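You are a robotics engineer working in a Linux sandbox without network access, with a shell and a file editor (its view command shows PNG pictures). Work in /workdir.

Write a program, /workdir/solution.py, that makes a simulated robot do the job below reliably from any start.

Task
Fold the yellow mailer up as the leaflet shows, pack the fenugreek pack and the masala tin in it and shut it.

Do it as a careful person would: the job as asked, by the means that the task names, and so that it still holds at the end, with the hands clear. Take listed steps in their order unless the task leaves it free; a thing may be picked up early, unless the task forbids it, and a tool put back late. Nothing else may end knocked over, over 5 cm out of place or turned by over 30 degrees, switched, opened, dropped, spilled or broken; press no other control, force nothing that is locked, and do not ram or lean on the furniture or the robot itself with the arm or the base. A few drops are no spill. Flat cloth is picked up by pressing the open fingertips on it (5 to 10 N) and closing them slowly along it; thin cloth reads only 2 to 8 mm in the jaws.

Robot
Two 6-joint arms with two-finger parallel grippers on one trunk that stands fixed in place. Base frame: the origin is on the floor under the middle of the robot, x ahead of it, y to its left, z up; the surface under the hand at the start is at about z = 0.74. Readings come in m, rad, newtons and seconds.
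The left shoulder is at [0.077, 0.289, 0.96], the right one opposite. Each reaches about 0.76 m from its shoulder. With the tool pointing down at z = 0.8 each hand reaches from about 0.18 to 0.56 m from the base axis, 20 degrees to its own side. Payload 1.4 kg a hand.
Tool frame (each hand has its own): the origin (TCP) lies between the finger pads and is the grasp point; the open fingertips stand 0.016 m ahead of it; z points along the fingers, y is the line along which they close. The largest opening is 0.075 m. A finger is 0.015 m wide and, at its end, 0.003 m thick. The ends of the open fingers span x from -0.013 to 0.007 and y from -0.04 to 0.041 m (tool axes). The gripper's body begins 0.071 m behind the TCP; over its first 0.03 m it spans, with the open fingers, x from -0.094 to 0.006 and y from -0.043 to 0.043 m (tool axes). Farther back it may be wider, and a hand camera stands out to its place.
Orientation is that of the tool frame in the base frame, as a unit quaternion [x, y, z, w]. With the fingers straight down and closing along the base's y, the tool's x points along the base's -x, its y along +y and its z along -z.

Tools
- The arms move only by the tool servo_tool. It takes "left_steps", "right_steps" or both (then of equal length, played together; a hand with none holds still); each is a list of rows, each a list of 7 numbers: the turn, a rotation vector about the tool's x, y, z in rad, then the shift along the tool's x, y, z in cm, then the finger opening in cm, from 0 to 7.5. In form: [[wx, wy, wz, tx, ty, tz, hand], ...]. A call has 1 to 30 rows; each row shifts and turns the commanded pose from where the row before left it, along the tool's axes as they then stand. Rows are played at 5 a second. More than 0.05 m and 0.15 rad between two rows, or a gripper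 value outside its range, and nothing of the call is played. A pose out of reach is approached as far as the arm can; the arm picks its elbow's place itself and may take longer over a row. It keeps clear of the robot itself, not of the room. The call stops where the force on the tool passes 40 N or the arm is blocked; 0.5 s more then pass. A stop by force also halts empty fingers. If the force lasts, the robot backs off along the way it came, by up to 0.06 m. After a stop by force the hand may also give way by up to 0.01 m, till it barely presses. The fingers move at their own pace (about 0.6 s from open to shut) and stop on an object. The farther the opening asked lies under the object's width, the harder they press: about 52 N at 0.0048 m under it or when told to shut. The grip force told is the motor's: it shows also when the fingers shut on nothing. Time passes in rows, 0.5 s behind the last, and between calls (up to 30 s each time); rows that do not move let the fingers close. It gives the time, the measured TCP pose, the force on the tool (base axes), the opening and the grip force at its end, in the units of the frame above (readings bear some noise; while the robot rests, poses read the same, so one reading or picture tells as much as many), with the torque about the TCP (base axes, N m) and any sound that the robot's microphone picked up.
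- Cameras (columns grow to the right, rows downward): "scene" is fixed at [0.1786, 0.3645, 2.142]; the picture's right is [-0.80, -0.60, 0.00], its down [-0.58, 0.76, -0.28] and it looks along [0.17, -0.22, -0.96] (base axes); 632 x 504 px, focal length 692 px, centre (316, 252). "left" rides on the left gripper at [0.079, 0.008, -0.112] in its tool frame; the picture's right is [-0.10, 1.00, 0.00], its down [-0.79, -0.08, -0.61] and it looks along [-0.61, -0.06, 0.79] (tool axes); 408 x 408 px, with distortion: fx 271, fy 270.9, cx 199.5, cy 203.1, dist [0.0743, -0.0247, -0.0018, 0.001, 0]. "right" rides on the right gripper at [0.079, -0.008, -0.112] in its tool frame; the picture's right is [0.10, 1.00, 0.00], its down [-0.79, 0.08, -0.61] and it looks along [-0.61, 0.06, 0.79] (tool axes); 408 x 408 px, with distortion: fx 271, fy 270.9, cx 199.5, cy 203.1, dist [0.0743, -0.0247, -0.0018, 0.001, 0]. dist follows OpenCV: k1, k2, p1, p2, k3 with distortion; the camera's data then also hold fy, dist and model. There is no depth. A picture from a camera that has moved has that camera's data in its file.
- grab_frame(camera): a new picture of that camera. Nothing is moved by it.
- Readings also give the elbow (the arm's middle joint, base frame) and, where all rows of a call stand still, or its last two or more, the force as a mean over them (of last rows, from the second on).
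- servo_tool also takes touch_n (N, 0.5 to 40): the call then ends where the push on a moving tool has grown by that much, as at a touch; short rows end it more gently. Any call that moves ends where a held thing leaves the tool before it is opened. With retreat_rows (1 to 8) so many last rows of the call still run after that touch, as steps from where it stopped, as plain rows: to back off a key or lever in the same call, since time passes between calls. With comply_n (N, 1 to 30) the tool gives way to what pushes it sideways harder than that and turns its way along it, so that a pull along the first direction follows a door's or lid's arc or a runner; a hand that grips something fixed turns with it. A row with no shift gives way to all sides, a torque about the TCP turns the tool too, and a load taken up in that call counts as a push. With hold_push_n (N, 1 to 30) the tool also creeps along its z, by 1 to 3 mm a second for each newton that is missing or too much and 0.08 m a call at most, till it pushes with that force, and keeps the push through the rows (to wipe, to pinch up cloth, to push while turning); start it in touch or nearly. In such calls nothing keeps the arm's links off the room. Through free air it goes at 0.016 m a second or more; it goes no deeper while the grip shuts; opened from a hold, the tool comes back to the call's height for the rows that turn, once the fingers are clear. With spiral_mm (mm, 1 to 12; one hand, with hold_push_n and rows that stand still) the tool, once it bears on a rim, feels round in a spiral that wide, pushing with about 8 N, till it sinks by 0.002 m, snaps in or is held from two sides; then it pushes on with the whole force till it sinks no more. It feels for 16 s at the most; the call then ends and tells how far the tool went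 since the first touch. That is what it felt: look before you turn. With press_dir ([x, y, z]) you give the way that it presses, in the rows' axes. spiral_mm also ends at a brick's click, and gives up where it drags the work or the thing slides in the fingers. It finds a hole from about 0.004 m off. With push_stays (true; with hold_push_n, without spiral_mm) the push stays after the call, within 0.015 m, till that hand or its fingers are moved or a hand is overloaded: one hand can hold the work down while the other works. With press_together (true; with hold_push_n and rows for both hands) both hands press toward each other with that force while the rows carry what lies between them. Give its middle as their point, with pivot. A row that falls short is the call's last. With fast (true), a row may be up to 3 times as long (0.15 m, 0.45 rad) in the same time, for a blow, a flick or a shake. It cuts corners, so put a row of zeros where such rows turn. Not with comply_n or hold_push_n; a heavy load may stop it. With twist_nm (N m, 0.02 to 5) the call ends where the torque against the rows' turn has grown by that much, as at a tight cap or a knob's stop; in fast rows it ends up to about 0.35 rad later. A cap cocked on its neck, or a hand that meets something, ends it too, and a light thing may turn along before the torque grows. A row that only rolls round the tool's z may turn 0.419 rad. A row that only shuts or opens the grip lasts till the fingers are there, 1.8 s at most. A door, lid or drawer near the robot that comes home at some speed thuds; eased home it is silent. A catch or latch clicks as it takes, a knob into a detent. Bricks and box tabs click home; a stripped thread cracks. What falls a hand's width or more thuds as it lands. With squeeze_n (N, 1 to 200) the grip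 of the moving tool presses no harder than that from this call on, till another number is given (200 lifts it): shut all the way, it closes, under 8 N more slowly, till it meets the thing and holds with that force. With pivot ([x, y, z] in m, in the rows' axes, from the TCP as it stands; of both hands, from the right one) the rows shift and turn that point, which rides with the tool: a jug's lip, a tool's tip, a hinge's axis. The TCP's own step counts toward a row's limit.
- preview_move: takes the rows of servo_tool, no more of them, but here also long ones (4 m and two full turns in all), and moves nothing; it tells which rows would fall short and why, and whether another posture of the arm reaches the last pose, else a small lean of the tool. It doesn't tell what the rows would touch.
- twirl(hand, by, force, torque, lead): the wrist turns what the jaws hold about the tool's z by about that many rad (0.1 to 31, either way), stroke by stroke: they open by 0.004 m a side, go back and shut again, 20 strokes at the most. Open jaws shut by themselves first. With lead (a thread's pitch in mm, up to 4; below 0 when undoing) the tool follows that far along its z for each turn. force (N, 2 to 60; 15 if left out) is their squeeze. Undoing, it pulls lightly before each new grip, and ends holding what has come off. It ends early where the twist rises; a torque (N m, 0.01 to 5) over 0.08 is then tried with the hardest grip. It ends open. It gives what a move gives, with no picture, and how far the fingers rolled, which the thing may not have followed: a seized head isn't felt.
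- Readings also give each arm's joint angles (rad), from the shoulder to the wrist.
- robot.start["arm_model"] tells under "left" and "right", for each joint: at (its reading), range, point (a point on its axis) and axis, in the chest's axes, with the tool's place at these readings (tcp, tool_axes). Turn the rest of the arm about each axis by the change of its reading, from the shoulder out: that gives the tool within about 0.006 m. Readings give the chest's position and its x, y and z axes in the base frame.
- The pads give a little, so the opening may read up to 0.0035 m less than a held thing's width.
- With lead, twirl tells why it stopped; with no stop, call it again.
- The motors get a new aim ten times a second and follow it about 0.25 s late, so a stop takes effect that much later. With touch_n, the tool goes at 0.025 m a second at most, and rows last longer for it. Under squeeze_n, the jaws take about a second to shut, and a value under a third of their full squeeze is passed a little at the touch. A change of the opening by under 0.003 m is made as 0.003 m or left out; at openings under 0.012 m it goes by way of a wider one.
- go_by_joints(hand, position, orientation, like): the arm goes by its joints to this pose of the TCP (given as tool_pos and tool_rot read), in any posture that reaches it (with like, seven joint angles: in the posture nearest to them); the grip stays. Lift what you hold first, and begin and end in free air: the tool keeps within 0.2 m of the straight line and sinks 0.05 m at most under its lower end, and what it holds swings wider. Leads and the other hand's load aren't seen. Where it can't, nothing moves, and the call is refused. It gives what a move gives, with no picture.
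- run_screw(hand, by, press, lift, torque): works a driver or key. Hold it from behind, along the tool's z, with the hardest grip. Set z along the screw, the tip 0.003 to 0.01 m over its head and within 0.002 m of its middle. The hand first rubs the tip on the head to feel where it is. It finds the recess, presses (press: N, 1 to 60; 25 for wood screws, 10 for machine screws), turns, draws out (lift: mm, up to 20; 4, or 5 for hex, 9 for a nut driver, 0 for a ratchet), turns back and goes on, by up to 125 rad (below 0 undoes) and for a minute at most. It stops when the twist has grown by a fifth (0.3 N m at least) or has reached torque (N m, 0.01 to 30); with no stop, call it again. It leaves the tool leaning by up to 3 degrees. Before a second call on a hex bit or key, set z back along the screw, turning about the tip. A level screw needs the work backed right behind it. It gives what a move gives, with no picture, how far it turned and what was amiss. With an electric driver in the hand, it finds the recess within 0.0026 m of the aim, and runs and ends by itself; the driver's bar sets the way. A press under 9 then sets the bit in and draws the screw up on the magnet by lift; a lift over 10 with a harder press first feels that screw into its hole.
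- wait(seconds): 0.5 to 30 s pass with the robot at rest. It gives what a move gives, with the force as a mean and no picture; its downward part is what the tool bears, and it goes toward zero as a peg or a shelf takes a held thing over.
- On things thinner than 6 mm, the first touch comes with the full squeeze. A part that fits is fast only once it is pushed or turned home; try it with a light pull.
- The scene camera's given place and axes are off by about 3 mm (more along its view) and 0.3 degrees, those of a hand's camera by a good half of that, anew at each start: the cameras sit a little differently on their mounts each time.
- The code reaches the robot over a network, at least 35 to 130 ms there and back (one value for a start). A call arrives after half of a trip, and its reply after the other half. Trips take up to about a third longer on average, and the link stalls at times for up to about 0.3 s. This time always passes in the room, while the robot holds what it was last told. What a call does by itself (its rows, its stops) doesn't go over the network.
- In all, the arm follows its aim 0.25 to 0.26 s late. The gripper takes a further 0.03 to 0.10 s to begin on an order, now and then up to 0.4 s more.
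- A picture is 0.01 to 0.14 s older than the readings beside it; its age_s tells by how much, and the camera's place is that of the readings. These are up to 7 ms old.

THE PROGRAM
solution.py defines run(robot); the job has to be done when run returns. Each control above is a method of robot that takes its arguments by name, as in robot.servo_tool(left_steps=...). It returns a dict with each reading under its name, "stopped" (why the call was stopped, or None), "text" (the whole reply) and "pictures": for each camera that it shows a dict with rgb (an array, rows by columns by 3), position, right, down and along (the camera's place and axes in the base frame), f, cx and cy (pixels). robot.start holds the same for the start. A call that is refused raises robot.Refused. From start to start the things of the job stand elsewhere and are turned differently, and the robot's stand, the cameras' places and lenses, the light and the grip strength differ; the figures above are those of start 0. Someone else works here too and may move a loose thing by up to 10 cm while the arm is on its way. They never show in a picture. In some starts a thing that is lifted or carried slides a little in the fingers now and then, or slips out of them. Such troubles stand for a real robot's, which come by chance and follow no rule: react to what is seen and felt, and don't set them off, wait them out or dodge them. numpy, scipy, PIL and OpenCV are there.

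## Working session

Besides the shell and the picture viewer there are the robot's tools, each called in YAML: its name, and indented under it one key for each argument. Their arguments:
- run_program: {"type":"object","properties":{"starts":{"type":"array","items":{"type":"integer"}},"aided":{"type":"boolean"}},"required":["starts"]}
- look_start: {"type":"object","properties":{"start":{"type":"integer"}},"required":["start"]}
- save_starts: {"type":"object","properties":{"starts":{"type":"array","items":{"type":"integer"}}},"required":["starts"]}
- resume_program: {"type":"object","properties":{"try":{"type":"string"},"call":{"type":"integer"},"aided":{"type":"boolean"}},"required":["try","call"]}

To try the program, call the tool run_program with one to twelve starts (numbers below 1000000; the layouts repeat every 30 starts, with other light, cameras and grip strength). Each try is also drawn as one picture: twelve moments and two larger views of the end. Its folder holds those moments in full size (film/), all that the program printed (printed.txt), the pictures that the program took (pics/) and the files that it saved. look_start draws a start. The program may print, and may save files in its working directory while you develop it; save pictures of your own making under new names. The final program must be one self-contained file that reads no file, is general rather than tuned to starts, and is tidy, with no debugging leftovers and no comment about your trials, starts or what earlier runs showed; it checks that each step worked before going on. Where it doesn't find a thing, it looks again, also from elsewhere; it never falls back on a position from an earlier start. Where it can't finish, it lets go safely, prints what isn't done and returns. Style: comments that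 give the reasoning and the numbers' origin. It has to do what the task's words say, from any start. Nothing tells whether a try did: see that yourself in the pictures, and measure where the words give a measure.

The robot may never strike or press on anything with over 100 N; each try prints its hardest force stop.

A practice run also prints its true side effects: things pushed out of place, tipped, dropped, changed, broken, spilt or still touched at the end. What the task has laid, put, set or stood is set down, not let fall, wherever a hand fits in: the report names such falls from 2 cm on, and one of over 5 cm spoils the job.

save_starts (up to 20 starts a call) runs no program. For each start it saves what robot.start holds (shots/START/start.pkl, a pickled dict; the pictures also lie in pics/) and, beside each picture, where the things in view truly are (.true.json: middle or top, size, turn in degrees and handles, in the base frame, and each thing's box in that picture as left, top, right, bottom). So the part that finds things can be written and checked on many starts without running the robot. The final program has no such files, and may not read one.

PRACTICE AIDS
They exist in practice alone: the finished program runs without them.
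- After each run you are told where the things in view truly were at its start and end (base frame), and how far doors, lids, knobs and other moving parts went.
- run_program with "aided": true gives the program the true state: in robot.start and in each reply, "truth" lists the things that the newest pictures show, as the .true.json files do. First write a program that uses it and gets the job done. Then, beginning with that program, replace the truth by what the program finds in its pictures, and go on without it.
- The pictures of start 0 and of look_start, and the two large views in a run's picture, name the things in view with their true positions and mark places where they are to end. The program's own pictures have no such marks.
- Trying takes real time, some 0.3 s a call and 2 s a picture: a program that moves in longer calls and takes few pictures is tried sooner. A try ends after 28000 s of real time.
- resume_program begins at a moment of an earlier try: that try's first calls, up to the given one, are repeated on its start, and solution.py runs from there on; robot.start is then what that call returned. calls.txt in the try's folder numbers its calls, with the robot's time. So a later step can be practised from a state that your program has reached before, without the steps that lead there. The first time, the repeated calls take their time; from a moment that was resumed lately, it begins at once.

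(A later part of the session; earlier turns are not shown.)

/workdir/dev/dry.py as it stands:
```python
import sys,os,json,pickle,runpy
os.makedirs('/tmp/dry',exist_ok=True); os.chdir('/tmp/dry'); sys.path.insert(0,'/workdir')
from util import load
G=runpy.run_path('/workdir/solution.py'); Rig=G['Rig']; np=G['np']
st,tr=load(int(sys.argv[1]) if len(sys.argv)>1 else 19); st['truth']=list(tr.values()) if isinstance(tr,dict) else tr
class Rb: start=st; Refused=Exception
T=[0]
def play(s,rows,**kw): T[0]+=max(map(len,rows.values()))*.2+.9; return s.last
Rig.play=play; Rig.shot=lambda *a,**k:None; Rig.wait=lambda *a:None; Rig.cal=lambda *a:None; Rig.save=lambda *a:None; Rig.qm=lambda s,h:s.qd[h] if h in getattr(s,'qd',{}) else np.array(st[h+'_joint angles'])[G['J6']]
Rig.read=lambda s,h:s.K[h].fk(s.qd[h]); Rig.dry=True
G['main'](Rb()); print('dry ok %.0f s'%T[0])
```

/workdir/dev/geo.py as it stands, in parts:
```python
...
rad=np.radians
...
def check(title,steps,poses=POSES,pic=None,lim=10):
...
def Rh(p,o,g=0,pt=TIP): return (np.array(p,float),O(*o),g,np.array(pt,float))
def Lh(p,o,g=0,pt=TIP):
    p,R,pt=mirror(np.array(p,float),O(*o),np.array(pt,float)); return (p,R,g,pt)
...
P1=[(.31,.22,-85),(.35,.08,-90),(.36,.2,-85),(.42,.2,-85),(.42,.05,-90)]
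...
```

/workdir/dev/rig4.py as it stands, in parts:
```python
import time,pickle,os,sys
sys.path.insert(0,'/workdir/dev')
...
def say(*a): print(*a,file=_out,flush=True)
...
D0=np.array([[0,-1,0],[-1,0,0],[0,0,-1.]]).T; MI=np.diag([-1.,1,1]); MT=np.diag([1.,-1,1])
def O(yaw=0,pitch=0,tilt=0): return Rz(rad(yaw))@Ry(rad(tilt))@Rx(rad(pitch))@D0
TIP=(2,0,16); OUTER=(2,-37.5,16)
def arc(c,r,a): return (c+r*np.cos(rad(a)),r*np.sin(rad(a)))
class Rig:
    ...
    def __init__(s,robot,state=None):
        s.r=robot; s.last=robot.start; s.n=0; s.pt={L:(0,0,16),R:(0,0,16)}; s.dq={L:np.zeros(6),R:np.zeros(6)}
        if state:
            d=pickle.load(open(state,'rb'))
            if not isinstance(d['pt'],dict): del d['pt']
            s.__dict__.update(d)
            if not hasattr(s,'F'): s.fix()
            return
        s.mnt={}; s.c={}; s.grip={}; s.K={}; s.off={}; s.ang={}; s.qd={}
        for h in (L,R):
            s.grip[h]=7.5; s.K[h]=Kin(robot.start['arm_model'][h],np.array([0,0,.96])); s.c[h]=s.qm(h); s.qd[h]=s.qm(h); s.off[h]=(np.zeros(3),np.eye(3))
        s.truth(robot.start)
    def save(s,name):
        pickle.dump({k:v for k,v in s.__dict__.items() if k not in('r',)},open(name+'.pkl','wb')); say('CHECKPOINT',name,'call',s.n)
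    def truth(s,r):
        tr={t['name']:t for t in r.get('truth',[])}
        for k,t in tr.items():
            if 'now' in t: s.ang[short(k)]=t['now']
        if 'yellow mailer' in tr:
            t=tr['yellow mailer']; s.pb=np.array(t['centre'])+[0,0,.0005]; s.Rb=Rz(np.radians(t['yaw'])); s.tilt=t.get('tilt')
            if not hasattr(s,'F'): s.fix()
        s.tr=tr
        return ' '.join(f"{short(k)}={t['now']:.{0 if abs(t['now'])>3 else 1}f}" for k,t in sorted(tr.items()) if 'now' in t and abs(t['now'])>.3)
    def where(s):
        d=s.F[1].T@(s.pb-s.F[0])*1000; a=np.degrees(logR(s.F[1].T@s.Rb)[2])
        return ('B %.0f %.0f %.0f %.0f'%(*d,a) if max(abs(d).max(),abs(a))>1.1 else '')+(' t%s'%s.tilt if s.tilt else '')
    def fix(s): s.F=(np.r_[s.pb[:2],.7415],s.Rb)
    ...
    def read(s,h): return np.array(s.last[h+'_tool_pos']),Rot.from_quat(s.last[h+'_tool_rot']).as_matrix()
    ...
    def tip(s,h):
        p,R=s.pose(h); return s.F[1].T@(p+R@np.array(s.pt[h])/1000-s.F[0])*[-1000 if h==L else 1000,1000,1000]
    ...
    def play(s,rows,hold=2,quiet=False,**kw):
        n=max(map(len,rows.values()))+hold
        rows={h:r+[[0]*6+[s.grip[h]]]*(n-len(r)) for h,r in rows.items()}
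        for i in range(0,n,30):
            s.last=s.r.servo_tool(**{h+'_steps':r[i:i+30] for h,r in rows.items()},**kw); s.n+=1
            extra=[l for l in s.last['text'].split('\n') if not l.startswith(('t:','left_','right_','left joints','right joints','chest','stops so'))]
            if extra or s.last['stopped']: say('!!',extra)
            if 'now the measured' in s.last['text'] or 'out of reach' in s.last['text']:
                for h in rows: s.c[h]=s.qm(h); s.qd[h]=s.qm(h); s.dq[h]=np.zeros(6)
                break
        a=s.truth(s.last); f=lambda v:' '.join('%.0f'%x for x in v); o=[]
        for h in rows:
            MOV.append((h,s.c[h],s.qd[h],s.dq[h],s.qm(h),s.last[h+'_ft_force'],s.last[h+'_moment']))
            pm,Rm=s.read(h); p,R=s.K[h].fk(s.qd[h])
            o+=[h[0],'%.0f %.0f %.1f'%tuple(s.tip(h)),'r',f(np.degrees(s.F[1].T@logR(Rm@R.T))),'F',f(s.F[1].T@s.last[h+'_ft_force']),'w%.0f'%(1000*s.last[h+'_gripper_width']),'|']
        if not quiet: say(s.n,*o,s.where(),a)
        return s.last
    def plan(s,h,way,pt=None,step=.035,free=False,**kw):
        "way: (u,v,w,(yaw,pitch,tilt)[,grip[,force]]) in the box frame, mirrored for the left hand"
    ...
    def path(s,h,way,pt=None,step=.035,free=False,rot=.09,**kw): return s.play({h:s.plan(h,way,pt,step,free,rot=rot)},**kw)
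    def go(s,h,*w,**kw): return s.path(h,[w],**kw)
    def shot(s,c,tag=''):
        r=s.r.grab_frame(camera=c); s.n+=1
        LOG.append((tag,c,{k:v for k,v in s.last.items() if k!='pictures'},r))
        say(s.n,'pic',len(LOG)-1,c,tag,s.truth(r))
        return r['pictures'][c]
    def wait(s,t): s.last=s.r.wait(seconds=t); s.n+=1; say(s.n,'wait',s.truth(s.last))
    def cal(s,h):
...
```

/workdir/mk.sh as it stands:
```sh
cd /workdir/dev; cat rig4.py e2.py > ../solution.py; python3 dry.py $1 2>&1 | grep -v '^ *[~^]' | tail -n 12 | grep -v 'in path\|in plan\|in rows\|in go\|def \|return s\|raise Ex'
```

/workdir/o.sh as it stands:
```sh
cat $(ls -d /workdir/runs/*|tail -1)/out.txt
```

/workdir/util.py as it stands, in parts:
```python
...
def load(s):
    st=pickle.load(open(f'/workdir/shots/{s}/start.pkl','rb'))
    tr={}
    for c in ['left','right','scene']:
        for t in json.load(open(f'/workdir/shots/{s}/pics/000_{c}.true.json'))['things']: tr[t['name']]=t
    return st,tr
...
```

```bash
sh /workdir/o.sh; cd /workdir; python3 dev/show.py - -n 4 -s .8
```

```text
12 r 46 107 -0.5 r -1 -1 -1 F 3 -3 19 w0 |  
14 l 136 202 -0.8 r 1 -2 -0 F -7 -4 1 w75 |  LLW=1.9
15 l 136 204 4.1 r 1 -2 -0 F -7 -1 -1 w75 | B -1 2 1 -1 LLW=6
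16 l 134 204 9.4 r 1 -2 -0 F -7 0 -2 w75 | B -1 2 1 -1 LLW=11 L=0.4
17 l 133 205 13.6 r 1 -2 -1 F -7 1 -2 w75 | B -2 3 1 -2 LLW=15 L=0.8
18 l 132 205 15.9 r 1 -1 -0 F -6 1 -1 w75 | B -2 3 1 -2 LLW=18 L=0.8
19 l 126 205 27.9 r 0 -1 -0 F -7 -4 2 w75 | B -2 3 1 -2 LLW=34
20 l 165 195 31.1 r -1 0 0 F 1 5 -0 w75 | B -2 3 1 -2 LLW=12
CHECKPOINT b call 20
23 r 24 -16 -0.4 r -1 -1 -1 F 4 -3 24 w0 | B -7 -1 -0 -2 LLW=12
24 l 136 195 -2.8 r -0 1 1 F -4 5 0 w0 | B -7 -1 -0 -2 LLW=12
25 l 133 195 -2.6 r -1 1 1 F -6 6 -0 w0 | B -7 -1 -0 -2 LLW=13
26 l 129 195 11.9 r -0 2 1 F -4 6 -2 w0 | B -7 -1 -0 -2 LLW=29
27 l 127 189 32.5 r -0 2 1 F -3 6 -4 w0 | B -7 -1 -0 -2 BW=6 LLW=34 L=2.6
28 l 123 164 80.4 r -0 1 1 F -1 4 -1 w0 | B -7 -1 -0 -2 LLW=18 L=-0.4
29 l 119 130 111.1 r -0 1 0 F -1 6 -1 w0 | B -7 -1 -0 -2 LLW=18
30 pic 0 scene  LLW=18
31 l 115 14 124.9 r -0 0 0 F -0 3 0 w0 | B -7 -1 -0 -2 
32 pic 1 scene  
CHECKPOINT c call 32
33 r 218 -78 62.8 r 1 0 0 F -2 2 -0 w0 | B -7 -1 -0 -2 
34 l 115 -8 114.9 r -0 0 -0 F 0 3 -2 w0 | B -7 -1 -0 -2 
35 l 114 -26 101.9 r -0 0 -0 F -1 3 -1 w0 | B -7 -1 -0 -2 
36 l 115 -45 85.5 r -0 0 -0 F -1 3 0 w0 | B -7 -1 -0 -2 
37 l 115 -55 70.5 r -0 0 -0 F 1 -0 2 w0 | B -7 -1 -0 -2 
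38 pic 2 scene  
39 l 114 106 125.4 r -0 -0 0 F 0 -4 0 w0 | B -7 -1 -0 -2 LLW=18
40 l 203 106 124.3 r -0 0 0 F 2 -4 0 w0 | B -7 -1 -0 -2 LLW=18
41 pic 3 scene  LLW=18
CHECKPOINT d call 41
```

```bash
cd /workdir/dev; cat > e2.py <<'EOF'
def main(robot):
    g=Rig(robot,'/workdir/runs/029_start19/b.pkl'); H=(75,32,-5); H1=(50,30,0); g.fix()
    o=(0,12,25)
    g.path(L,[(160,198,10,o),(152,198,0,o),(141,198,0,o)],OUTER,step=.01)
    for a in(25,45,70,90):
        u,w=arc(92,55,a); c,s=arc(0,1,a); g.go(L,u-3,198,w-11,o,None,(-1.5*c-2.2*s,0,-1.5*s+2.2*c),step=.006)
    g.path(L,[(125,198,50,o),(150,198,60,o)])
    g.save('b')
    o=(0,15,45)
    g.path(L,[(200,200,80,(0,15,30),0)],quiet=True)
    g.path(R,[(38,112,1.5,H1),(38,112,12,H1),(20,-15,12,H),(20,-15,1.5,H)],quiet=True); g.go(R,20,-15,1.5,H,0,(0,0,-16)); g.fix()
    g.path(L,[(165,196,12,o),(150,196,3,o),(104,196,2,o)],TIP,step=.01)
    g.go(L,102,196,6,o,None,(-3,0,1.5),step=.005)
    for a in(10,20,40,60): g.go(L,100,*arc(61.5,135,a),o,None,(-2.5,-2*np.sin(rad(a)),2*np.cos(rad(a))),step=.008)
    g.shot('scene')
    if not g.dry and g.ang['BW']<30: return
    g.path(L,[(100,*arc(61.5,135,a),o,None,(-2,-2*np.sin(rad(a)),2*np.cos(rad(a)))) for a in range(70,111,10)],step=.012); g.shot('scene')
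    g.save('c')
    g.path(R,[(20,-15,1.5,H),(20,-15,10,H),(120,-60,25,H),(220,-80,60,H)])
    for a in(120,130,140,147):
        g.go(L,100,*arc(61.5,135,a),o,None,(0,-1,-2),step=.008)
    g.shot('scene')
    g.path(L,[(100,*arc(61.5,135,a),o) for a in range(140,69,-10)],step=.02)
    g.go(L,200,*arc(61.5,135,70),o); g.shot('scene')
    g.save('d')
EOF
sh ../mk.sh
```

```text
dry ok 47 s
```

resume_program:
  try: "runs/029_start19"
  call: 20
  aided: true

```text
start 19: the program ran to its end; ended at 69 s after 16 calls; force stops 0; side effects: spice mailer is still touched; picture: runs/030_start19/film.png
truly, at the start (base frame, m): yellow mailer middle [0.354, 0.083, 0.741], turned -92.0 degrees; fenugreek pack middle [0.507, -0.314, 0.758], turned -88.0 degrees; yellow mailer inside top [0.358, 0.083, 0.743], turned -92.0 degrees; masala tin middle [0.413, -0.318, 0.758], turned -88.0 degrees; yellow mailer front wall middle [0.261, 0.086, 0.741], turned to 0.0 degrees (shut 90.0, open 0.0); yellow mailer right front ear middle [0.258, -0.042, 0.741], turned to -0.0 degrees (shut 90.0, open 0.0); yellow mailer right outer wall middle [0.35, -0.052, 0.741], turned to 0.0 degrees (shut 90.0, open 0.0); yellow mailer left front ear middle [0.266, 0.213, 0.741], turned to -0.0 degrees (shut 90.0, open 0.0); yellow mailer right inner wall middle [0.348, -0.121, 0.741], turned to 0.0 degrees (shut 90.0, open 0.0); yellow mailer right wall top middle [0.349, -0.087, 0.741], turned to 0.0 degrees (shut 90.0, open 0.0); yellow mailer left outer wall middle [0.358, 0.218, 0.741], turned to 0.0 degrees (shut 90.0, open 0.0); yellow mailer back wall middle [0.447, 0.08, 0.741], turned to -0.0 degrees (shut 90.0, open 0.0); bamboo board middle [0.46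, -0.316, 0.744], turned -88.0 degrees; yellow mailer right back ear middle [0.442, -0.047, 0.741], turned to 0.0 degrees (shut 90.0, open 0.0); yellow mailer left wall top middle [0.359, 0.253, 0.741], turned to 0.0 degrees (shut 90.0, open 0.0); yellow mailer left back ear middle [0.45, 0.208, 0.741], turned to 0.0 degrees (shut 90.0, open 0.0)
truly, at the end (base frame, m): yellow mailer middle [0.355, 0.088, 0.741], turned -94.0 degrees; fenugreek pack middle [0.507, -0.314, 0.758], turned -88.0 degrees; yellow mailer inside top [0.359, 0.088, 0.743], turned -94.0 degrees; masala tin middle [0.413, -0.318, 0.758], turned -88.0 degrees; yellow mailer front wall middle [0.263, 0.095, 0.742], turned to 0.0 degrees (shut 90.0, open 0.0); yellow mailer right outer wall middle [0.346, -0.047, 0.742], turned to 0.0 degrees (shut 90.0, open 0.0); yellow mailer back wall middle [0.448, 0.081, 0.743], turned to 2.8 degrees (shut 90.0, open 0.0); yellow mailer right front ear middle [0.255, -0.032, 0.742], turned to 0.0 degrees (shut 90.0, open 0.0); yellow mailer left lid wing middle [0.548, 0.184, 0.762], turned to 42.3 degrees (shut 90.0, open 0.0); yellow mailer left back ear middle [0.456, 0.209, 0.743], turned to 0.0 degrees (shut 90.0, open 0.0); yellow mailer right wall top middle [0.343, -0.081, 0.742], turned to -0.0 degrees (shut 90.0, open 0.0); yellow mailer right back ear middle [0.438, -0.046, 0.743], turned to 0.0 degrees (shut 90.0, open 0.0); yellow mailer right inner wall middle [0.341, -0.116, 0.742], turned to -0.0 degrees (shut 90.0, open 0.0); yellow mailer left outer wall middle [0.365, 0.223, 0.742], turned to 0.0 degrees (shut 90.0, open 0.0); yellow mailer lid middle [0.539, 0.075, 0.746], turned to -1.5 degrees (shut 90.0, open 0.0); yellow mailer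 left front ear middle [0.273, 0.222, 0.742], turned to 0.0 degrees (shut 90.0, open 0.0)
truly, parts that move: yellow mailer front wall turns from 90 (shut) to 0 (open) degrees: 0 at the start, 0 to 0 on the way, 0 at the end; yellow mailer right front ear turns from 90 (shut) to 0 (open) degrees: -0 at the start, -0 to -0 on the way, 0 at the end; yellow mailer right outer wall turns from 90 (shut) to 0 (open) degrees: 0 at the start, 0 to 0 on the way, 0 at the end; yellow mailer left front ear turns from 90 (shut) to 0 (open) degrees: -0 at the start, -0 to -0 on the way, 0 at the end; yellow mailer right inner wall turns from 90 (shut) to 0 (open) degrees: 0 at the start, 0 to 0 on the way, -0 at the end; yellow mailer right wall top turns from 90 (shut) to 0 (open) degrees: 0 at the start, 0 to 0 on the way, -0 at the end; yellow mailer left outer wall turns from 90 (shut) to 0 (open) degrees: 0 at the start, 0 to 0 on the way, 0 at the end; yellow mailer back wall turns from 90 (shut) to 0 (open) degrees: -0 at the start, -0 to 14.2 on the way, 2.8 at the end
```

```bash
sh /workdir/o.sh; cd /workdir; python3 dev/show.py - -n 4 -s .8
```

```text
21 l 140 197 2.2 r -0 1 0 F -1 0 1 w75 |  LLW=12
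22 l 136 197 10.3 r -1 -0 -0 F -3 -2 -2 w75 |  LLW=20
23 l 131 197 20.4 r -0 -0 0 F -5 -1 -2 w75 |  LLW=31
24 l 106 195 31.3 r -1 0 -0 F -2 0 -2 w75 |  LLW=64
25 l 91 194 32.8 r -1 1 -0 F -3 -3 -0 w75 |  LLW=86
26 l 153 193 46.6 r -1 0 0 F 0 -1 -2 w75 |  LLW=42 L=0.6
CHECKPOINT b call 26
29 r 28 -17 -1.8 r -1 -2 -0 F 1 2 22 w0 | B -3 -2 -0 0 LLW=42
30 l 106 193 -2.6 r -1 -0 0 F -3 6 0 w0 |  LLW=46
31 l 92 190 3.6 r -1 -2 -1 F -2 6 -3 w0 |  BW=0.8 LLW=59
32 l 92 188 18.1 r -1 -2 -1 F -4 8 -4 w0 |  BW=6 LLW=60 L=2.3
33 l 93 182 38.3 r -1 -1 -0 F -3 7 -4 w0 |  BW=14 LLW=60 L=6
34 l 95 156 85.2 r -2 -1 -1 F -1 6 -2 w0 |  BW=2.8 LLW=42 L=-1.5
35 l 92 116 114.7 r -3 -1 -1 F 0 4 -1 w0 |  BW=2.8 LLW=42 L=-1.5
36 pic 0 scene  BW=2.8 LLW=42 L=-1.5
```

View /workdir/v/a.png

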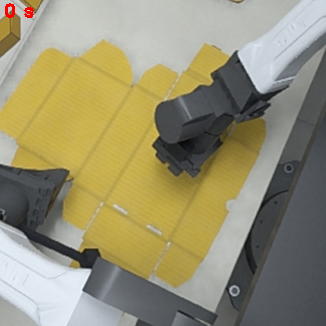

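```bash
cd /workdir/dev; sed -i 's/^def O(yaw=0,pitch=0,tilt=0): return /def O(yaw=0,pitch=0,tilt=0,lift=0): return Rx(rad(lift))@/' rig4.py geo.py
cat > e2.py <<'EOF'
def main(robot):
    g=Rig(robot,'/workdir/runs/029_start19/b.pkl'); H=(75,32,-5); H1=(50,30,0)
    g.path(R,[(38,112,1.5,H1),(38,112,12,H1),(20,-15,12,H),(20,-15,1.5,H)],quiet=True); g.go(R,20,-15,1.5,H,0,(0,0,-16)); g.fix()
    o=(0,12,45)
    g.path(L,[(170,198,20,o,3.),(155,198,1,o),(135,198,1,o)],(2,-15,16),step=.012)
    g.path(L,[(134,198,8,o),(130,198,18,o)],step=.005)
    g.go(L,121,198,29,o,0,pt=TIP,step=.004,hold=4)
    def P(a): c,s=arc(0,1,a); return (121,61.5+136*c-29*s,136*s+29*c,(0,12,45,a),None,(0,-2*s,2*c))
    for a in(15,30,50): g.path(L,[P(b) for b in(a-10,a-5,a)],step=.01)
    g.shot('scene')
    p=P(50); g.go(L,*p[:4],3.,hold=3); g.path(L,[(175,p[1]-30,p[2]+20,(0,12,45,40))]); g.shot('scene')
    g.save('b')
    o=(0,15,45)
    g.path(L,[(220,170,60,o,0),(170,185,8,o),(110,190,3,o),(80,190,3,o)],step=.02)
    for a in(20,40,60): g.go(L,80,*arc(61.5,130,a),o,None,(0,-2*np.sin(rad(a)),2*np.cos(rad(a))),step=.01)
    g.shot('scene')
    if not g.dry and g.ang['BW']<30: return
    g.path(L,[(80,*arc(61.5,130,a),o,None,(0,-2*np.sin(rad(a)),2*np.cos(rad(a)))) for a in range(70,111,10)],step=.012); g.shot('scene')
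    g.save('c')
    g.path(R,[(20,-15,1.5,H),(20,-15,10,H),(120,-60,25,H),(220,-80,60,H)])
    for a in(120,130,140,147):
        g.go(L,80,*arc(61.5,130,a),o,None,(0,-1,-2),step=.008)
    g.shot('scene')
    g.path(L,[(80,*arc(61.5,130,a),o) for a in range(140,69,-10)],step=.02)
    g.go(L,200,*arc(61.5,135,70),o); g.shot('scene')
    g.save('d')
EOF
sh ../mk.sh
```

```text
dry ok 48 s
```

resume_program:
  try: "runs/029_start19"
  call: 20
  aided: true

```text
start 19: the program ran to its end; ended at 89 s after 28 calls; force stops 0; side effects: none; picture: runs/031_start19/film.png
truly, at the start (base frame, m): yellow mailer middle [0.354, 0.083, 0.741], turned -92.0 degrees; fenugreek pack middle [0.507, -0.314, 0.758], turned -88.0 degrees; yellow mailer inside top [0.358, 0.083, 0.743], turned -92.0 degrees; masala tin middle [0.413, -0.318, 0.758], turned -88.0 degrees; yellow mailer front wall middle [0.261, 0.086, 0.741], turned to 0.0 degrees (shut 90.0, open 0.0); yellow mailer right front ear middle [0.258, -0.042, 0.741], turned to -0.0 degrees (shut 90.0, open 0.0); yellow mailer right outer wall middle [0.35, -0.052, 0.741], turned to 0.0 degrees (shut 90.0, open 0.0); yellow mailer left front ear middle [0.266, 0.213, 0.741], turned to -0.0 degrees (shut 90.0, open 0.0); yellow mailer right inner wall middle [0.348, -0.121, 0.741], turned to 0.0 degrees (shut 90.0, open 0.0); yellow mailer right wall top middle [0.349, -0.087, 0.741], turned to 0.0 degrees (shut 90.0, open 0.0); yellow mailer left outer wall middle [0.358, 0.218, 0.741], turned to 0.0 degrees (shut 90.0, open 0.0); yellow mailer back wall middle [0.447, 0.08, 0.741], turned to -0.0 degrees (shut 90.0, open 0.0); bamboo board middle [0.46, -0.316, 0.744], turned -88.0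 degrees; yellow mailer right back ear middle [0.442, -0.047, 0.741], turned to 0.0 degrees (shut 90.0, open 0.0); yellow mailer left wall top middle [0.359, 0.253, 0.741], turned to 0.0 degrees (shut 90.0, open 0.0); yellow mailer left back ear middle [0.45, 0.208, 0.741], turned to 0.0 degrees (shut 90.0, open 0.0)
truly, at the end (base frame, m): yellow mailer middle [0.306, -0.013, 0.742], turned -68.0 degrees; fenugreek pack middle [0.507, -0.314, 0.758], turned -88.0 degrees; yellow mailer inside top [0.31, -0.011, 0.743], turned -68.0 degrees; masala tin middle [0.413, -0.318, 0.758], turned -88.0 degrees; yellow mailer right front ear middle [0.268, -0.165, 0.742], turned to 0.8 degrees (shut 90.0, open 0.0); yellow mailer front wall middle [0.22, -0.047, 0.742], turned to 0.1 degrees (shut 90.0, open 0.0); yellow mailer right outer wall middle [0.356, -0.138, 0.742], turned to 0.6 degrees (shut 90.0, open 0.0); yellow mailer right wall top middle [0.369, -0.171, 0.742], turned to 0.1 degrees (shut 90.0, open 0.0); yellow mailer right inner wall middle [0.381, -0.203, 0.743], turned to 0.0 degrees (shut 90.0, open 0.0); yellow mailer left lid wing middle [0.395, 0.142, 0.839], turned to 35.3 degrees (shut 90.0, open 0.0); yellow mailer right back ear middle [0.43, -0.101, 0.763], turned to 0.0 degrees (shut 90.0, open 0.0); yellow mailer back wall middle [0.384, 0.018, 0.764], turned to 44.6 degrees (shut 90.0, open 0.0); yellow mailer left front ear middle [0.174, 0.072, 0.742], turned to -0.0 degrees (shut 90.0, open 0.0); yellow mailer tuck flap middle [0.502, 0.065, 0.89], turned to -1.1 degrees (shut 90.0, open 0.0); yellow mailer right lid wing middle [0.487, -0.065, 0.829], turned to 0.1 degrees (shut 90.0, open 0.0); yellow mailer left back ear middle [0.337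, 0.136, 0.763], turned to 0.0 degrees (shut 90.0, open 0.0)
truly, parts that move: yellow mailer front wall turns from 90 (shut) to 0 (open) degrees: 0 at the start, 0 to 0.1 on the way, 0.1 at the end; yellow mailer right front ear turns from 90 (shut) to 0 (open) degrees: -0 at the start, -0 to 0.8 on the way, 0.8 at the end; yellow mailer right outer wall turns from 90 (shut) to 0 (open) degrees: 0 at the start, 0 to 0.6 on the way, 0.6 at the end; yellow mailer left front ear turns from 90 (shut) to 0 (open) degrees: -0 at the start, -0 to -0 on the way, -0 at the end; yellow mailer right inner wall turns from 90 (shut) to 0 (open) degrees: 0 at the start, 0 to 0 on the way, 0 at the end; yellow mailer right wall top turns from 90 (shut) to 0 (open) degrees: 0 at the start, 0 to 0.1 on the way, 0.1 at the end; yellow mailer left outer wall turns from 90 (shut) to 0 (open) degrees: 0 at the start, 0 to 0 on the way, 0 at the end; yellow mailer back wall turns from 90 (shut) to 0 (open) degrees: -0 at the start, -0 to 99.2 on the way, 44.6 at the end
```

```bash
sh /workdir/o.sh; cd /workdir; python3 dev/show.py - -n 3 -s .8
```

```text
22 r 25 -17 -0.3 r -0 -1 -0 F 2 -0 20 w0 | B -5 3 -0 -2 LLW=12
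23 l 135 194 -1.5 r -1 0 0 F -2 5 0 w30 |  LLW=12
24 l 131 192 6.7 r -1 0 0 F -3 7 -2 w30 |  BW=0.7 LLW=18
25 l 119 193 26.2 r -1 -1 -1 F 4 -7 -3 w2 |  BW=2.6 LLW=45 L=-3
26 l 119 184 53.6 r -0 0 -0 F -0 6 -4 w2 |  BW=13 LLW=45 L=1.7 TF=0.5
27 l 123 163 80.1 r -1 1 1 F -0 5 -5 w2 | B -2 -2 1 1 BW=26 LLW=45 L=2.2 TF=0.5
28 l 126 125 109.2 r -2 1 2 F -2 6 -5 w2 | B -3 -3 1 2 BW=49 LLW=44 L=-0.4 TF=0.5
29 pic 0 scene  BW=49 LLW=44 L=-0.4 TF=0.5
30 l 124 124 111.8 r -2 0 1 F 0 -0 -1 w30 | B -3 -3 -0 2 BW=42 LLW=41 L=4 TF=0.5
31 l 179 99 146.0 r 1 0 0 F 0 0 -3 w30 | B -3 -3 -0 2 BW=12 LLW=23
32 pic 1 scene  BW=12 LLW=23
CHECKPOINT b call 32
33 l 88 190 -2.3 r -0 1 1 F -3 5 -1 w0 | B -2 -3 -0 2 BW=8 LLW=67 L=-2.1 TF=0.5
34 l 84 177 34.3 r -2 0 1 F -4 5 -3 w0 | B -2 -2 -0 1 BW=26 LLW=67 TF=0.5
35 l 84 154 69.8 r -2 1 0 F -2 5 -3 w0 |  BW=43 LLW=63 L=4 TF=0.5
36 l 87 118 97.3 r -2 2 0 F -2 6 -3 w0 |  BW=62 LLW=53 L=6 TF=0.5
37 pic 2 scene  BW=62 LLW=53 L=6 TF=0.5
38 l 90 36 118.6 r 5 3 1 F -1 9 -0 w0 | B -4 -6 -0 4 BW=99 LLW=35 TF=-6
39 pic 3 scene  BW=99 LLW=35 TF=-6
CHECKPOINT c call 39
40 r 220 -78 62.2 r 0 0 -0 F -2 1 -1 w0 | B 65 -69 -0 34 BW=55 LLW=36 L=1.7 TF=-1.1
41 l 87 -12 101.5 r -2 2 0 F -1 3 0 w0 | B 73 -72 -0 36 BW=53 LLW=36 L=1.6 TF=-1.1
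42 l 85 -31 90.4 r -2 2 0 F -1 3 -1 w0 | B 78 -76 1 39 BW=52 LLW=36 L=1.5 TF=-1.1
43 l 85 -49 73.8 r -2 2 0 F 0 2 -1 w0 | B 80 -76 -0 39 BW=48 LLW=36 L=1.1 TF=-1.1
44 l 83 -59 61.5 r -3 2 0 F 0 1 2 w0 | B 80 -76 -0 39 BW=45 LLW=35 L=0.8
45 pic 4 scene  BW=45 LLW=35 L=0.8
46 l 79 105 122.3 r -0 0 0 F -0 -3 -0 w0 | B 104 -44 1 26 BW=45 LLW=35 L=0.7 RFE=0.8 ROW=0.6 TF=-1.1
47 l 205 110 126.2 r 0 0 0 F 2 -5 0 w0 | B 104 -44 1 26 BW=45 LLW=35 L=0.7 RFE=0.8 ROW=0.6 TF=-1.1
48 pic 5 scene  BW=45 LLW=35 RFE=0.8 ROW=0.6 TF=-1.1
CHECKPOINT d call 48
```

View /workdir/v/a.png

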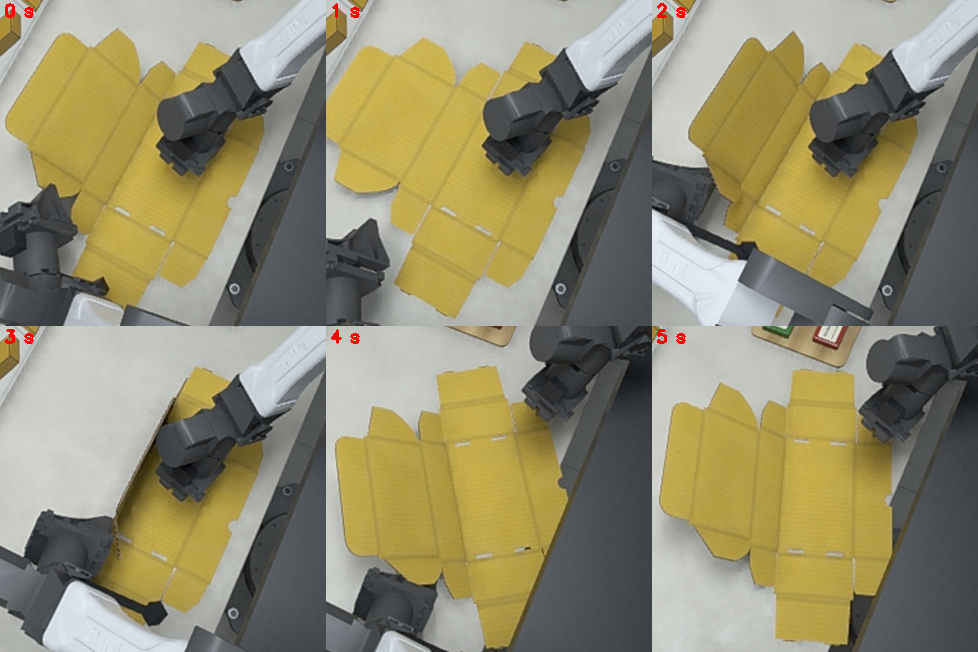

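```bash
cd /workdir/dev; python3 - <<'EOF'
s=open('rig4.py').read()
s=s.replace("""        if state:
            d=pickle.load(open(state,'rb'))""","""        if state:
            if not isinstance(state,str): state=glob.glob('/workdir/runs/%03d_*'%state[0])[0]+'/st/%d.pkl'%state[1]
            d=pickle.load(open(state,'rb'))""")
s=s.replace("import time,pickle,os,sys","import time,pickle,os,sys,glob")
s=s.replace("""    def truth(s,r):""","""    def keep(s):
        os.makedirs('st',exist_ok=True); pickle.dump({k:v for k,v in s.__dict__.items() if k!='r'},open('st/%d.pkl'%s.n,'wb'))
    def press(s,h,u,v,o,F=16,w=1.5):
        s.path(h,[(u,v,w+12,o,0),(u,v,w,o)],TIP,quiet=True); s.go(h,u,v,w,o,0,(0,0,-F)); s.held[h]=(u,v,w,o)
    def lift(s,h,*way):
        u,v,w,o=s.held[h]; u,v,_=s.tip(h); s.path(h,[(u,v,w,o),(u,v,w+12,o)]+list(way),quiet=True)
    def truth(s,r):""")
s=s.replace("        if not quiet: say(s.n,*o,s.where(),a)\n","        if not quiet: say(s.n,*o,s.where(),a)\n        s.keep()\n")
s=s.replace("        return r['pictures'][c]\n","        s.keep(); return r['pictures'][c]\n")
s=s.replace("s.r=robot; s.last=robot.start;","s.held={}; s.r=robot; s.last=robot.start;")
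s=s.replace("if 'now' in t and abs(t['now'])>.3)","if 'now' in t and abs(t['now'])>1.5)")
open('rig4.py','w').write(s)
EOF
cat > t.py <<'EOF'
from geo import *
for H in(Rh((150,-25,1.5),(0,15,40)),Rh((150,-25,1.5),(30,20,30)),Rh((155,-30,1.5),(60,35,10))):
  check('h',[({'BW':a,'L':6,'LLW':35},{'right':H,'left':Lh((80,*arc(61.5,130,a+4)),(0,15,45))}) for a in(90,120,140)],P1,lim=25)
EOF
python3 t.py
```

```text
== h
0 r[ROW:f-0=-1 RWT:f-0=9 RIW:f-1=13 table:rail=29] l[L:f+0=-1 TF:rail=15 LLW:f+2=-1] gap 450/254
1 r[ROW:f-0=-1 RWT:f-0=9 RIW:f-1=13 RLW:rail=23 table:rail=29] l[L:f-0=-1 TF:f-2=18 LLW:f+1=-1] gap 442/243
2 r[ROW:f-0=-1 RWT:f-0=9 RIW:f-1=13 RLW:rail=14 table:rail=29] l[L:f+0=-1 LLW:f+1=-1] gap 441/238 0lx=0.117
== h
0 r[ROW:f-0=-1 RWT:f-0=8 RIW:f-0=14 RLW:rail=11] l[L:f+0=-1 TF:rail=15 LLW:f+2=-1] gap 411/211
1 r[ROW:f-0=-1 RWT:f-0=8 RIW:f-0=14 RLW:rail=0] l[L:f-0=-1 TF:f-2=18 LLW:f+1=-1] gap 410/214
2 r[RBE:f-2=23 ROW:f-0=-1 RWT:f-0=8 RIW:f-0=14 RLW:rail=13] l[L:f+0=-1 LLW:f+1=-1] gap 412/224 0lx=0.117
== h
0 r[ROW:f+0=-1 RWT:f-0=4 RIW:f-0=9 RLW:rail=17] l[L:f+0=-1 TF:rail=15 LLW:f+2=-1] gap 402/209
1 r[L:rail=22 ROW:f+0=-1 RWT:f-0=4 RIW:f-0=9 RLW:rail=-1] l[L:f-0=-1 TF:f-2=18 LLW:f+1=-1] gap 394/195
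2 r[ROW:f+0=-1 RWT:f-0=4 RIW:f-0=9 RLW:rail=3] l[L:f+0=-1 LLW:f+1=-1] gap 394/201 0lx=0.117
```

```bash
cd /workdir/dev; cat > t.py <<'EOF'
from geo import *
FR=(2,37.5,16)
H=Lh((55,8,1.5),(90,28,3)); S=[]
for a in(0,35):
    c,s=arc(0,1,a); S.append(({'BW':82,'LLW':35,'FW':a},{'left':H,'right':Rh((22,-61.5-63*c,63*s-1.5),(90,15,-7),7.5,FR)}))
for a in(15,50,90,115,140):
    c,s=arc(0,1,a); r=53; p=(75,-61.5-r*c-4*s,r*s-4*c) if a>60 else (75,-61.5-63*c+3,63*s-14)
    S.append(({'BW':82,'LLW':35,'FW':a},{'left':H,'right':Rh(p,(90,20,-30))}))
check('f',S,P1,lim=15,pic=(1,6))
EOF
python3 t.py
```

```text
== f
0 l[B:f-0=-1 BW:rail=12 L:rail=13 LBE:rail=13 LLW:rail=-1] r[B:f-0=5 FW:f+0=-1] gap 138/7
1 l[B:f-0=-1 BW:rail=12 L:rail=13 LBE:rail=13 LLW:rail=-1] r[FW:f+0=-1] gap 125/1
2 l[B:f-0=-1 BW:rail=12 L:rail=13 LBE:rail=13 LLW:rail=-1] r[FW:f-1=-1 RFE:f-1=14] gap 261/104 0rx=0.062 1rx=0.088 2rx=0.107
3 l[B:f-0=-1 BW:rail=12 L:rail=13 LBE:rail=13 LLW:rail=-1] r[FW:f-1=-1 RFE:f-1=14] gap 235/89 0rx=0.081 1rx=0.105 2rx=0.125
4 l[B:f-0=-1 BW:rail=12 L:rail=13 LBE:rail=13 LLW:rail=-1] r[FW:f-0=-1] gap 212/64 0rx=0.111 1rx=0.135
5 l[B:f-0=-1 FW:rail=11 BW:rail=12 L:rail=13 LFE:rail=14 LBE:rail=13 LLW:rail=-1] r[FW:f-0=-0] gap 204/47 0rx=0.132
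6 l[B:f-0=-1 FW:f-2=9 BW:rail=12 L:rail=13 LBE:rail=13 LLW:rail=-1] r[FW:f-0=1] gap 200/33
```

```bash
cd /workdir/dev; cat > e2.py <<'EOF'
def main(robot):
    g=Rig(robot,'/workdir/runs/031_start19/b.pkl'); H=(75,32,-5); g.held[R]=(20,-15,1.5,H); g.fix()
    o=(0,15,45)
    def P(a,T=2): c,s=arc(0,1,a); return (80,61.5+130*c,130*s,o,None,(0,-T*s,T*c))
    g.path(L,[(220,170,60,o,0),(170,185,8,o),(110,190,3,o),(80,190,3,o)],TIP,step=.02)
    g.path(L,[P(a) for a in range(10,81,10)],step=.012)
    g.path(L,[P(a,0) for a in (70,50,30)],step=.02)
    g.lift(R,(150,-25,15,(0,15,40))); g.press(R,155,-25,(0,15,40)); g.fix()
    g.path(L,[P(a) for a in range(40,101,10)],step=.012)
    for a in(120,135,145): g.path(L,[P(a-5),P(a)],step=.012)
    g.shot('scene')
    g.path(L,[P(a,0) for a in range(140,69,-10)],step=.02)
    g.go(L,200,*arc(61.5,135,70),o); g.shot('scene')
    H=(90,28,2); o=(90,15,-10); FR=(2,25,16)
    g.lift(R,(150,-25,60,(30,20,30)),(70,0,50,H)); g.press(R,50,12,H); g.fix()
    g.path(L,[(220,0,120,(0,15,30)),(140,-100,90,(60,15,0),5.)],quiet=True)
    g.path(L,[(25,-132,30,o),(25,-132,10,o)],FR,quiet=True)
    g.path(L,[(25,-132,-1.5,o),(25,-132,-1.5,o,None,(0,0,-3))],step=.01)
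    N=8
    g.go(L,25,-123,-1.5,o,None,(0,N,-2),step=.004)
    for a in(5,15,25,35,45):
        T=min(3.5,a/4); c,s=arc(0,1,a); g.go(L,25,-61.5-61*c,63*s,o,None,(0,N*c+T*s,-N*s+T*c),step=.003)
    g.go(L,25,-140,55,o)
    o=(90,20,-15)
    g.path(L,[(70,-145,55,o,0),(70,-135,3,o)],TIP)
    def P(a,N):
        c,s=arc(0,1,a); T=3.5; r=61 if a<80 else 53; return (70,-61.5-r*c-4,r*s-10*(a<80)+4*(a>100),o,None,(0,N*c+T*s,-N*s+T*c))
    g.go(L,70,-123,3,o,None,(0,3,0),step=.006)
    for a,N in((25,4),(45,3),(70,2),(95,1),(120,0),(135,0),(145,0)): g.go(L,*P(a,N),step=.006)
    g.shot('scene')
    g.path(L,[P(120,0)[:4],(70,-70,70,o),(90,-100,90,o)]); g.shot('scene')
EOF
sh ../mk.sh
```

```text
dry ok 78 s
```

resume_program:
  try: "runs/031_start19"
  call: 32
  aided: true

```text
start 19: the program ran to its end; ended at 141 s after 40 calls; force stops 1, the hardest at 44 N; side effects: spice mailer right side is still touched; picture: runs/032_start19/film.png
truly, at the start (base frame, m): yellow mailer middle [0.354, 0.083, 0.741], turned -92.0 degrees; fenugreek pack middle [0.507, -0.314, 0.758], turned -88.0 degrees; yellow mailer inside top [0.358, 0.083, 0.743], turned -92.0 degrees; masala tin middle [0.413, -0.318, 0.758], turned -88.0 degrees; yellow mailer front wall middle [0.261, 0.086, 0.741], turned to 0.0 degrees (shut 90.0, open 0.0); yellow mailer right front ear middle [0.258, -0.042, 0.741], turned to -0.0 degrees (shut 90.0, open 0.0); yellow mailer right outer wall middle [0.35, -0.052, 0.741], turned to 0.0 degrees (shut 90.0, open 0.0); yellow mailer left front ear middle [0.266, 0.213, 0.741], turned to -0.0 degrees (shut 90.0, open 0.0); yellow mailer right inner wall middle [0.348, -0.121, 0.741], turned to 0.0 degrees (shut 90.0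, open 0.0); yellow mailer right wall top middle [0.349, -0.087, 0.741], turned to 0.0 degrees (shut 90.0, open 0.0); yellow mailer left outer wall middle [0.358, 0.218, 0.741], turned to 0.0 degrees (shut 90.0, open 0.0); yellow mailer back wall middle [0.447, 0.08, 0.741], turned to -0.0 degrees (shut 90.0, open 0.0); bamboo board middle [0.46, -0.316, 0.744], turned -88.0 degrees; yellow mailer right back ear middle [0.442, -0.047, 0.741], turned to 0.0 degrees (shut 90.0, open 0.0); yellow mailer left wall top middle [0.359, 0.253, 0.741], turned to 0.0 degrees (shut 90.0, open 0.0); yellow mailer left back ear middle [0.45, 0.208, 0.741], turned to 0.0 degrees (shut 90.0, open 0.0)
truly, at the end (base frame, m): yellow mailer middle [0.319, 0.108, 0.741], turned -83.0 degrees; fenugreek pack middle [0.507, -0.314, 0.758], turned -88.0 degrees; yellow mailer inside top [0.323, 0.109, 0.743], turned -83.0 degrees; masala tin middle [0.413, -0.318, 0.758], turned -88.0 degrees; yellow mailer right outer wall middle [0.337, -0.026, 0.741], turned to -0.0 degrees (shut 90.0, open 0.0); yellow mailer right wall top middle [0.341, -0.06, 0.742], turned to 0.7 degrees (shut 90.0, open 0.0); yellow mailer right inner wall middle [0.345, -0.094, 0.742], turned to -0.0 degrees (shut 90.0, open 0.0); yellow mailer right front ear middle [0.245, -0.03, 0.742], turned to 1.2 degrees (shut 90.0, open 0.0); yellow mailer right back ear middle [0.411, -0.008, 0.768], turned to -1.2 degrees (shut 90.0, open 0.0); yellow mailer left front ear middle [0.212, 0.223, 0.742], turned to 0.0 degrees (shut 90.0, open 0.0); yellow mailer front wall middle [0.227, 0.096, 0.742], turned to 0.0 degrees (shut 90.0, open 0.0); yellow mailer left outer wall middle [0.302, 0.242, 0.741], turned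 to -0.0 degrees (shut 90.0, open 0.0); yellow mailer right lid wing middle [0.45, 0.009, 0.853], turned to 0.0 degrees (shut 90.0, open 0.0); yellow mailer left wall top middle [0.298, 0.277, 0.742], turned to 0.0 degrees (shut 90.0, open 0.0); yellow mailer back wall middle [0.394, 0.118, 0.77], turned to 63.4 degrees (shut 90.0, open 0.0); yellow mailer left inner wall middle [0.293, 0.311, 0.742], turned to 0.0 degrees (shut 90.0, open 0.0)
truly, parts that move: yellow mailer front wall turns from 90 (shut) to 0 (open) degrees: 0 at the start, 0 to 0 on the way, 0 at the end; yellow mailer right front ear turns from 90 (shut) to 0 (open) degrees: -0 at the start, -0 to 2.2 on the way, 1.2 at the end; yellow mailer right outer wall turns from 90 (shut) to 0 (open) degrees: 0 at the start, 0 to 2.3 on the way, -0 at the end; yellow mailer left front ear turns from 90 (shut) to 0 (open) degrees: -0 at the start, -0 to -0 on the way, 0 at the end; yellow mailer right inner wall turns from 90 (shut) to 0 (open) degrees: 0 at the start, 0 to 0 on the way, -0 at the end; yellow mailer right wall top turns from 90 (shut) to 0 (open) degrees: 0 at the start, 0 to 0.7 on the way, 0.7 at the end; yellow mailer left outer wall turns from 90 (shut) to 0 (open) degrees: 0 at the start, 0 to 0 on the way, -0 at the end; yellow mailer back wall turns from 90 (shut) to 0 (open) degrees: -0 at the start, -0 to 136.3 on the way, 63.4 at the end
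```

```bash
sh /workdir/o.sh; cd /workdir; python3 dev/show.py - -n 4 -s .8
```

```text
33 l 87 188 -2.9 r -0 1 0 F -3 5 -1 w0 |  BW=8 LLW=58 L=-2.6
34 l 87 83 119.4 r -1 2 0 F -1 4 -2 w0 |  BW=82 LLW=32 L=6
35 l 85 177 62.8 r 0 1 1 F -1 -5 -0 w0 |  BW=47 LLW=39 L=2.4
!! ["right hand out of reach, approached as far as the arm can: row 3 (row 3: the arm would meet the robot's body; short by 0.026 m and 0.087 rad)"]
38 r 158 -29 -2.5 r 0 -0 -0 F -1 1 11 w0 | B 16 -14 1 1 BW=39 LLW=32
39 l 83 34 122.5 r -2 1 0 F -3 5 -0 w0 | B -1 -14 5 4 t2 BW=95 LLW=31 L=5 RFE=2.2 ROW=2.3
40 l 81 -9 108.6 r -2 1 0 F -3 5 0 w0 | B -1 -19 1 6 BW=112 LLW=31 L=5
41 l 82 -38 87.9 r -2 1 0 F -2 4 -1 w0 | B -1 -19 1 6 LLW=31 L=5
42 l 81 -49 71.3 r -1 1 0 F -0 1 4 w0 | B -1 -19 1 6 BW=136 LBE=-2.0 LLW=31 L=9 RBE=-2.4
43 pic 0 scene  BW=136 LBE=-2.1 LLW=31 L=9 RBE=-2.5
44 l 81 106 121.2 r 1 0 -0 F -0 -4 1 w0 | B -1 -19 1 6 BW=71 LLW=31
45 l 205 108 125.2 r -0 0 0 F 2 -4 -0 w0 | B -1 -19 1 6 BW=67 LLW=31
46 pic 1 scene  BW=67 LLW=31
!! ["right hand out of reach, approached as far as the arm can: row 1 (row 1: the arm would meet the robot's body; short by 0.009 m and 0.052 rad)"]
!! ['stopped in row 3 (right hand): the force on the tool passed its limit at 44 N (the readings are from after the stop); the commanded pose is now the measured one']
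49 r 102 -20 1.9 r 0 0 -0 F -0 -0 8 w0 | B -32 -21 -0 8 BW=64 LLW=30
!! ["left hand out of reach, approached as far as the arm can: row 1 (row 1: the arm would meet the robot's body; short by 0.008 m and 0.035 rad)"]
!! ["left hand out of reach, approached as far as the arm can: row 1 (row 1: the arm would meet the robot's body; short by 0.014 m and 0.035 rad)"]
52 l 123 -122 82.5 r 0 -0 0 F -1 0 1 w50 |  BW=64
!! ["left hand out of reach, approached as far as the arm can: row 1 (row 1: the arm would meet the robot's body; short by 0.008 m and 0.017 rad)"]
53 l 123 -122 82.4 r 0 -0 -0 F -2 0 2 w50 |  BW=64
!! ["left hand out of reach, approached as far as the arm can: row 1 (row 1: the arm would meet the robot's body; short by 0.009 m and 0.017 rad)"]
54 l 123 -122 82.4 r 0 -0 -0 F -1 0 2 w50 |  BW=64
!! ["left hand out of reach, approached as far as the arm can: row 1 (row 1: the arm would meet the robot's body; short by 0.006 m and 0.017 rad)"]
55 l 123 -122 82.3 r 0 -0 -0 F -2 0 1 w50 |  BW=64
57 l 11 -69 34.9 r 11 -2 2 F -2 -1 2 w50 |  BW=63
58 l 10 -65 45.5 r 11 -2 2 F 0 -1 -3 w50 |  BW=63
59 l 14 -62 50.2 r 10 -1 2 F -0 -0 -2 w50 |  BW=63
!! ["left hand out of reach, approached as far as the arm can: row 3 (row 3: the arm would meet the robot's body; short by 0.037 m and 0.087 rad)"]
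60 l 19 -104 48.3 r 0 -0 -0 F 1 2 -1 w50 |  BW=63
!! ["left hand out of reach, approached as far as the arm can: row 1 (row 1: the arm would meet the robot's body; short by 0.029 m and 0.035 rad)"]
61 l 19 -80 55.2 r 0 -0 0 F 2 1 -1 w33 |  BW=63
!! ["left hand out of reach, approached as far as the arm can: row 5 (row 5: the arm would meet the robot's body; short by 0.005 m and 0.0 rad)"]
62 l 35 -91 46.2 r -0 -0 -0 F 2 2 -1 w0 |  BW=63
!! ["left hand out of reach, approached as far as the arm can: row 4 (row 4: the arm would meet the robot's body; short by 0.003 m and 0.017 rad)"]
63 l 38 -90 45.3 r 0 0 0 F 2 1 -0 w0 |  BW=63
!! ["left hand out of reach, approached as far as the arm can: row 6 (row 6: the arm would meet the robot's body; short by 0.003 m and 0.017 rad)"]
64 l 42 -86 48.1 r -0 -0 0 F 3 1 -1 w0 |  BW=63
65 l 66 -67 56.7 r 5 -1 0 F 2 1 -0 w0 |  BW=63
66 l 68 -46 56.2 r 4 -0 -0 F -0 -4 -1 w0 |  BW=63
67 l 71 -26 52.5 r 3 -0 -0 F -0 -3 0 w0 |  BW=63
68 l 72 -20 41.9 r 2 0 -0 F -2 -3 1 w0 |  BW=63
69 l 74 -18 33.0 r 1 1 -0 F -0 -3 0 w0 |  BW=63
70 pic 2 scene  BW=63 LLW=30
71 l 91 -98 91.5 r 1 -1 0 F 1 2 1 w0 |  BW=63 LLW=30
72 pic 3 scene  BW=63
```

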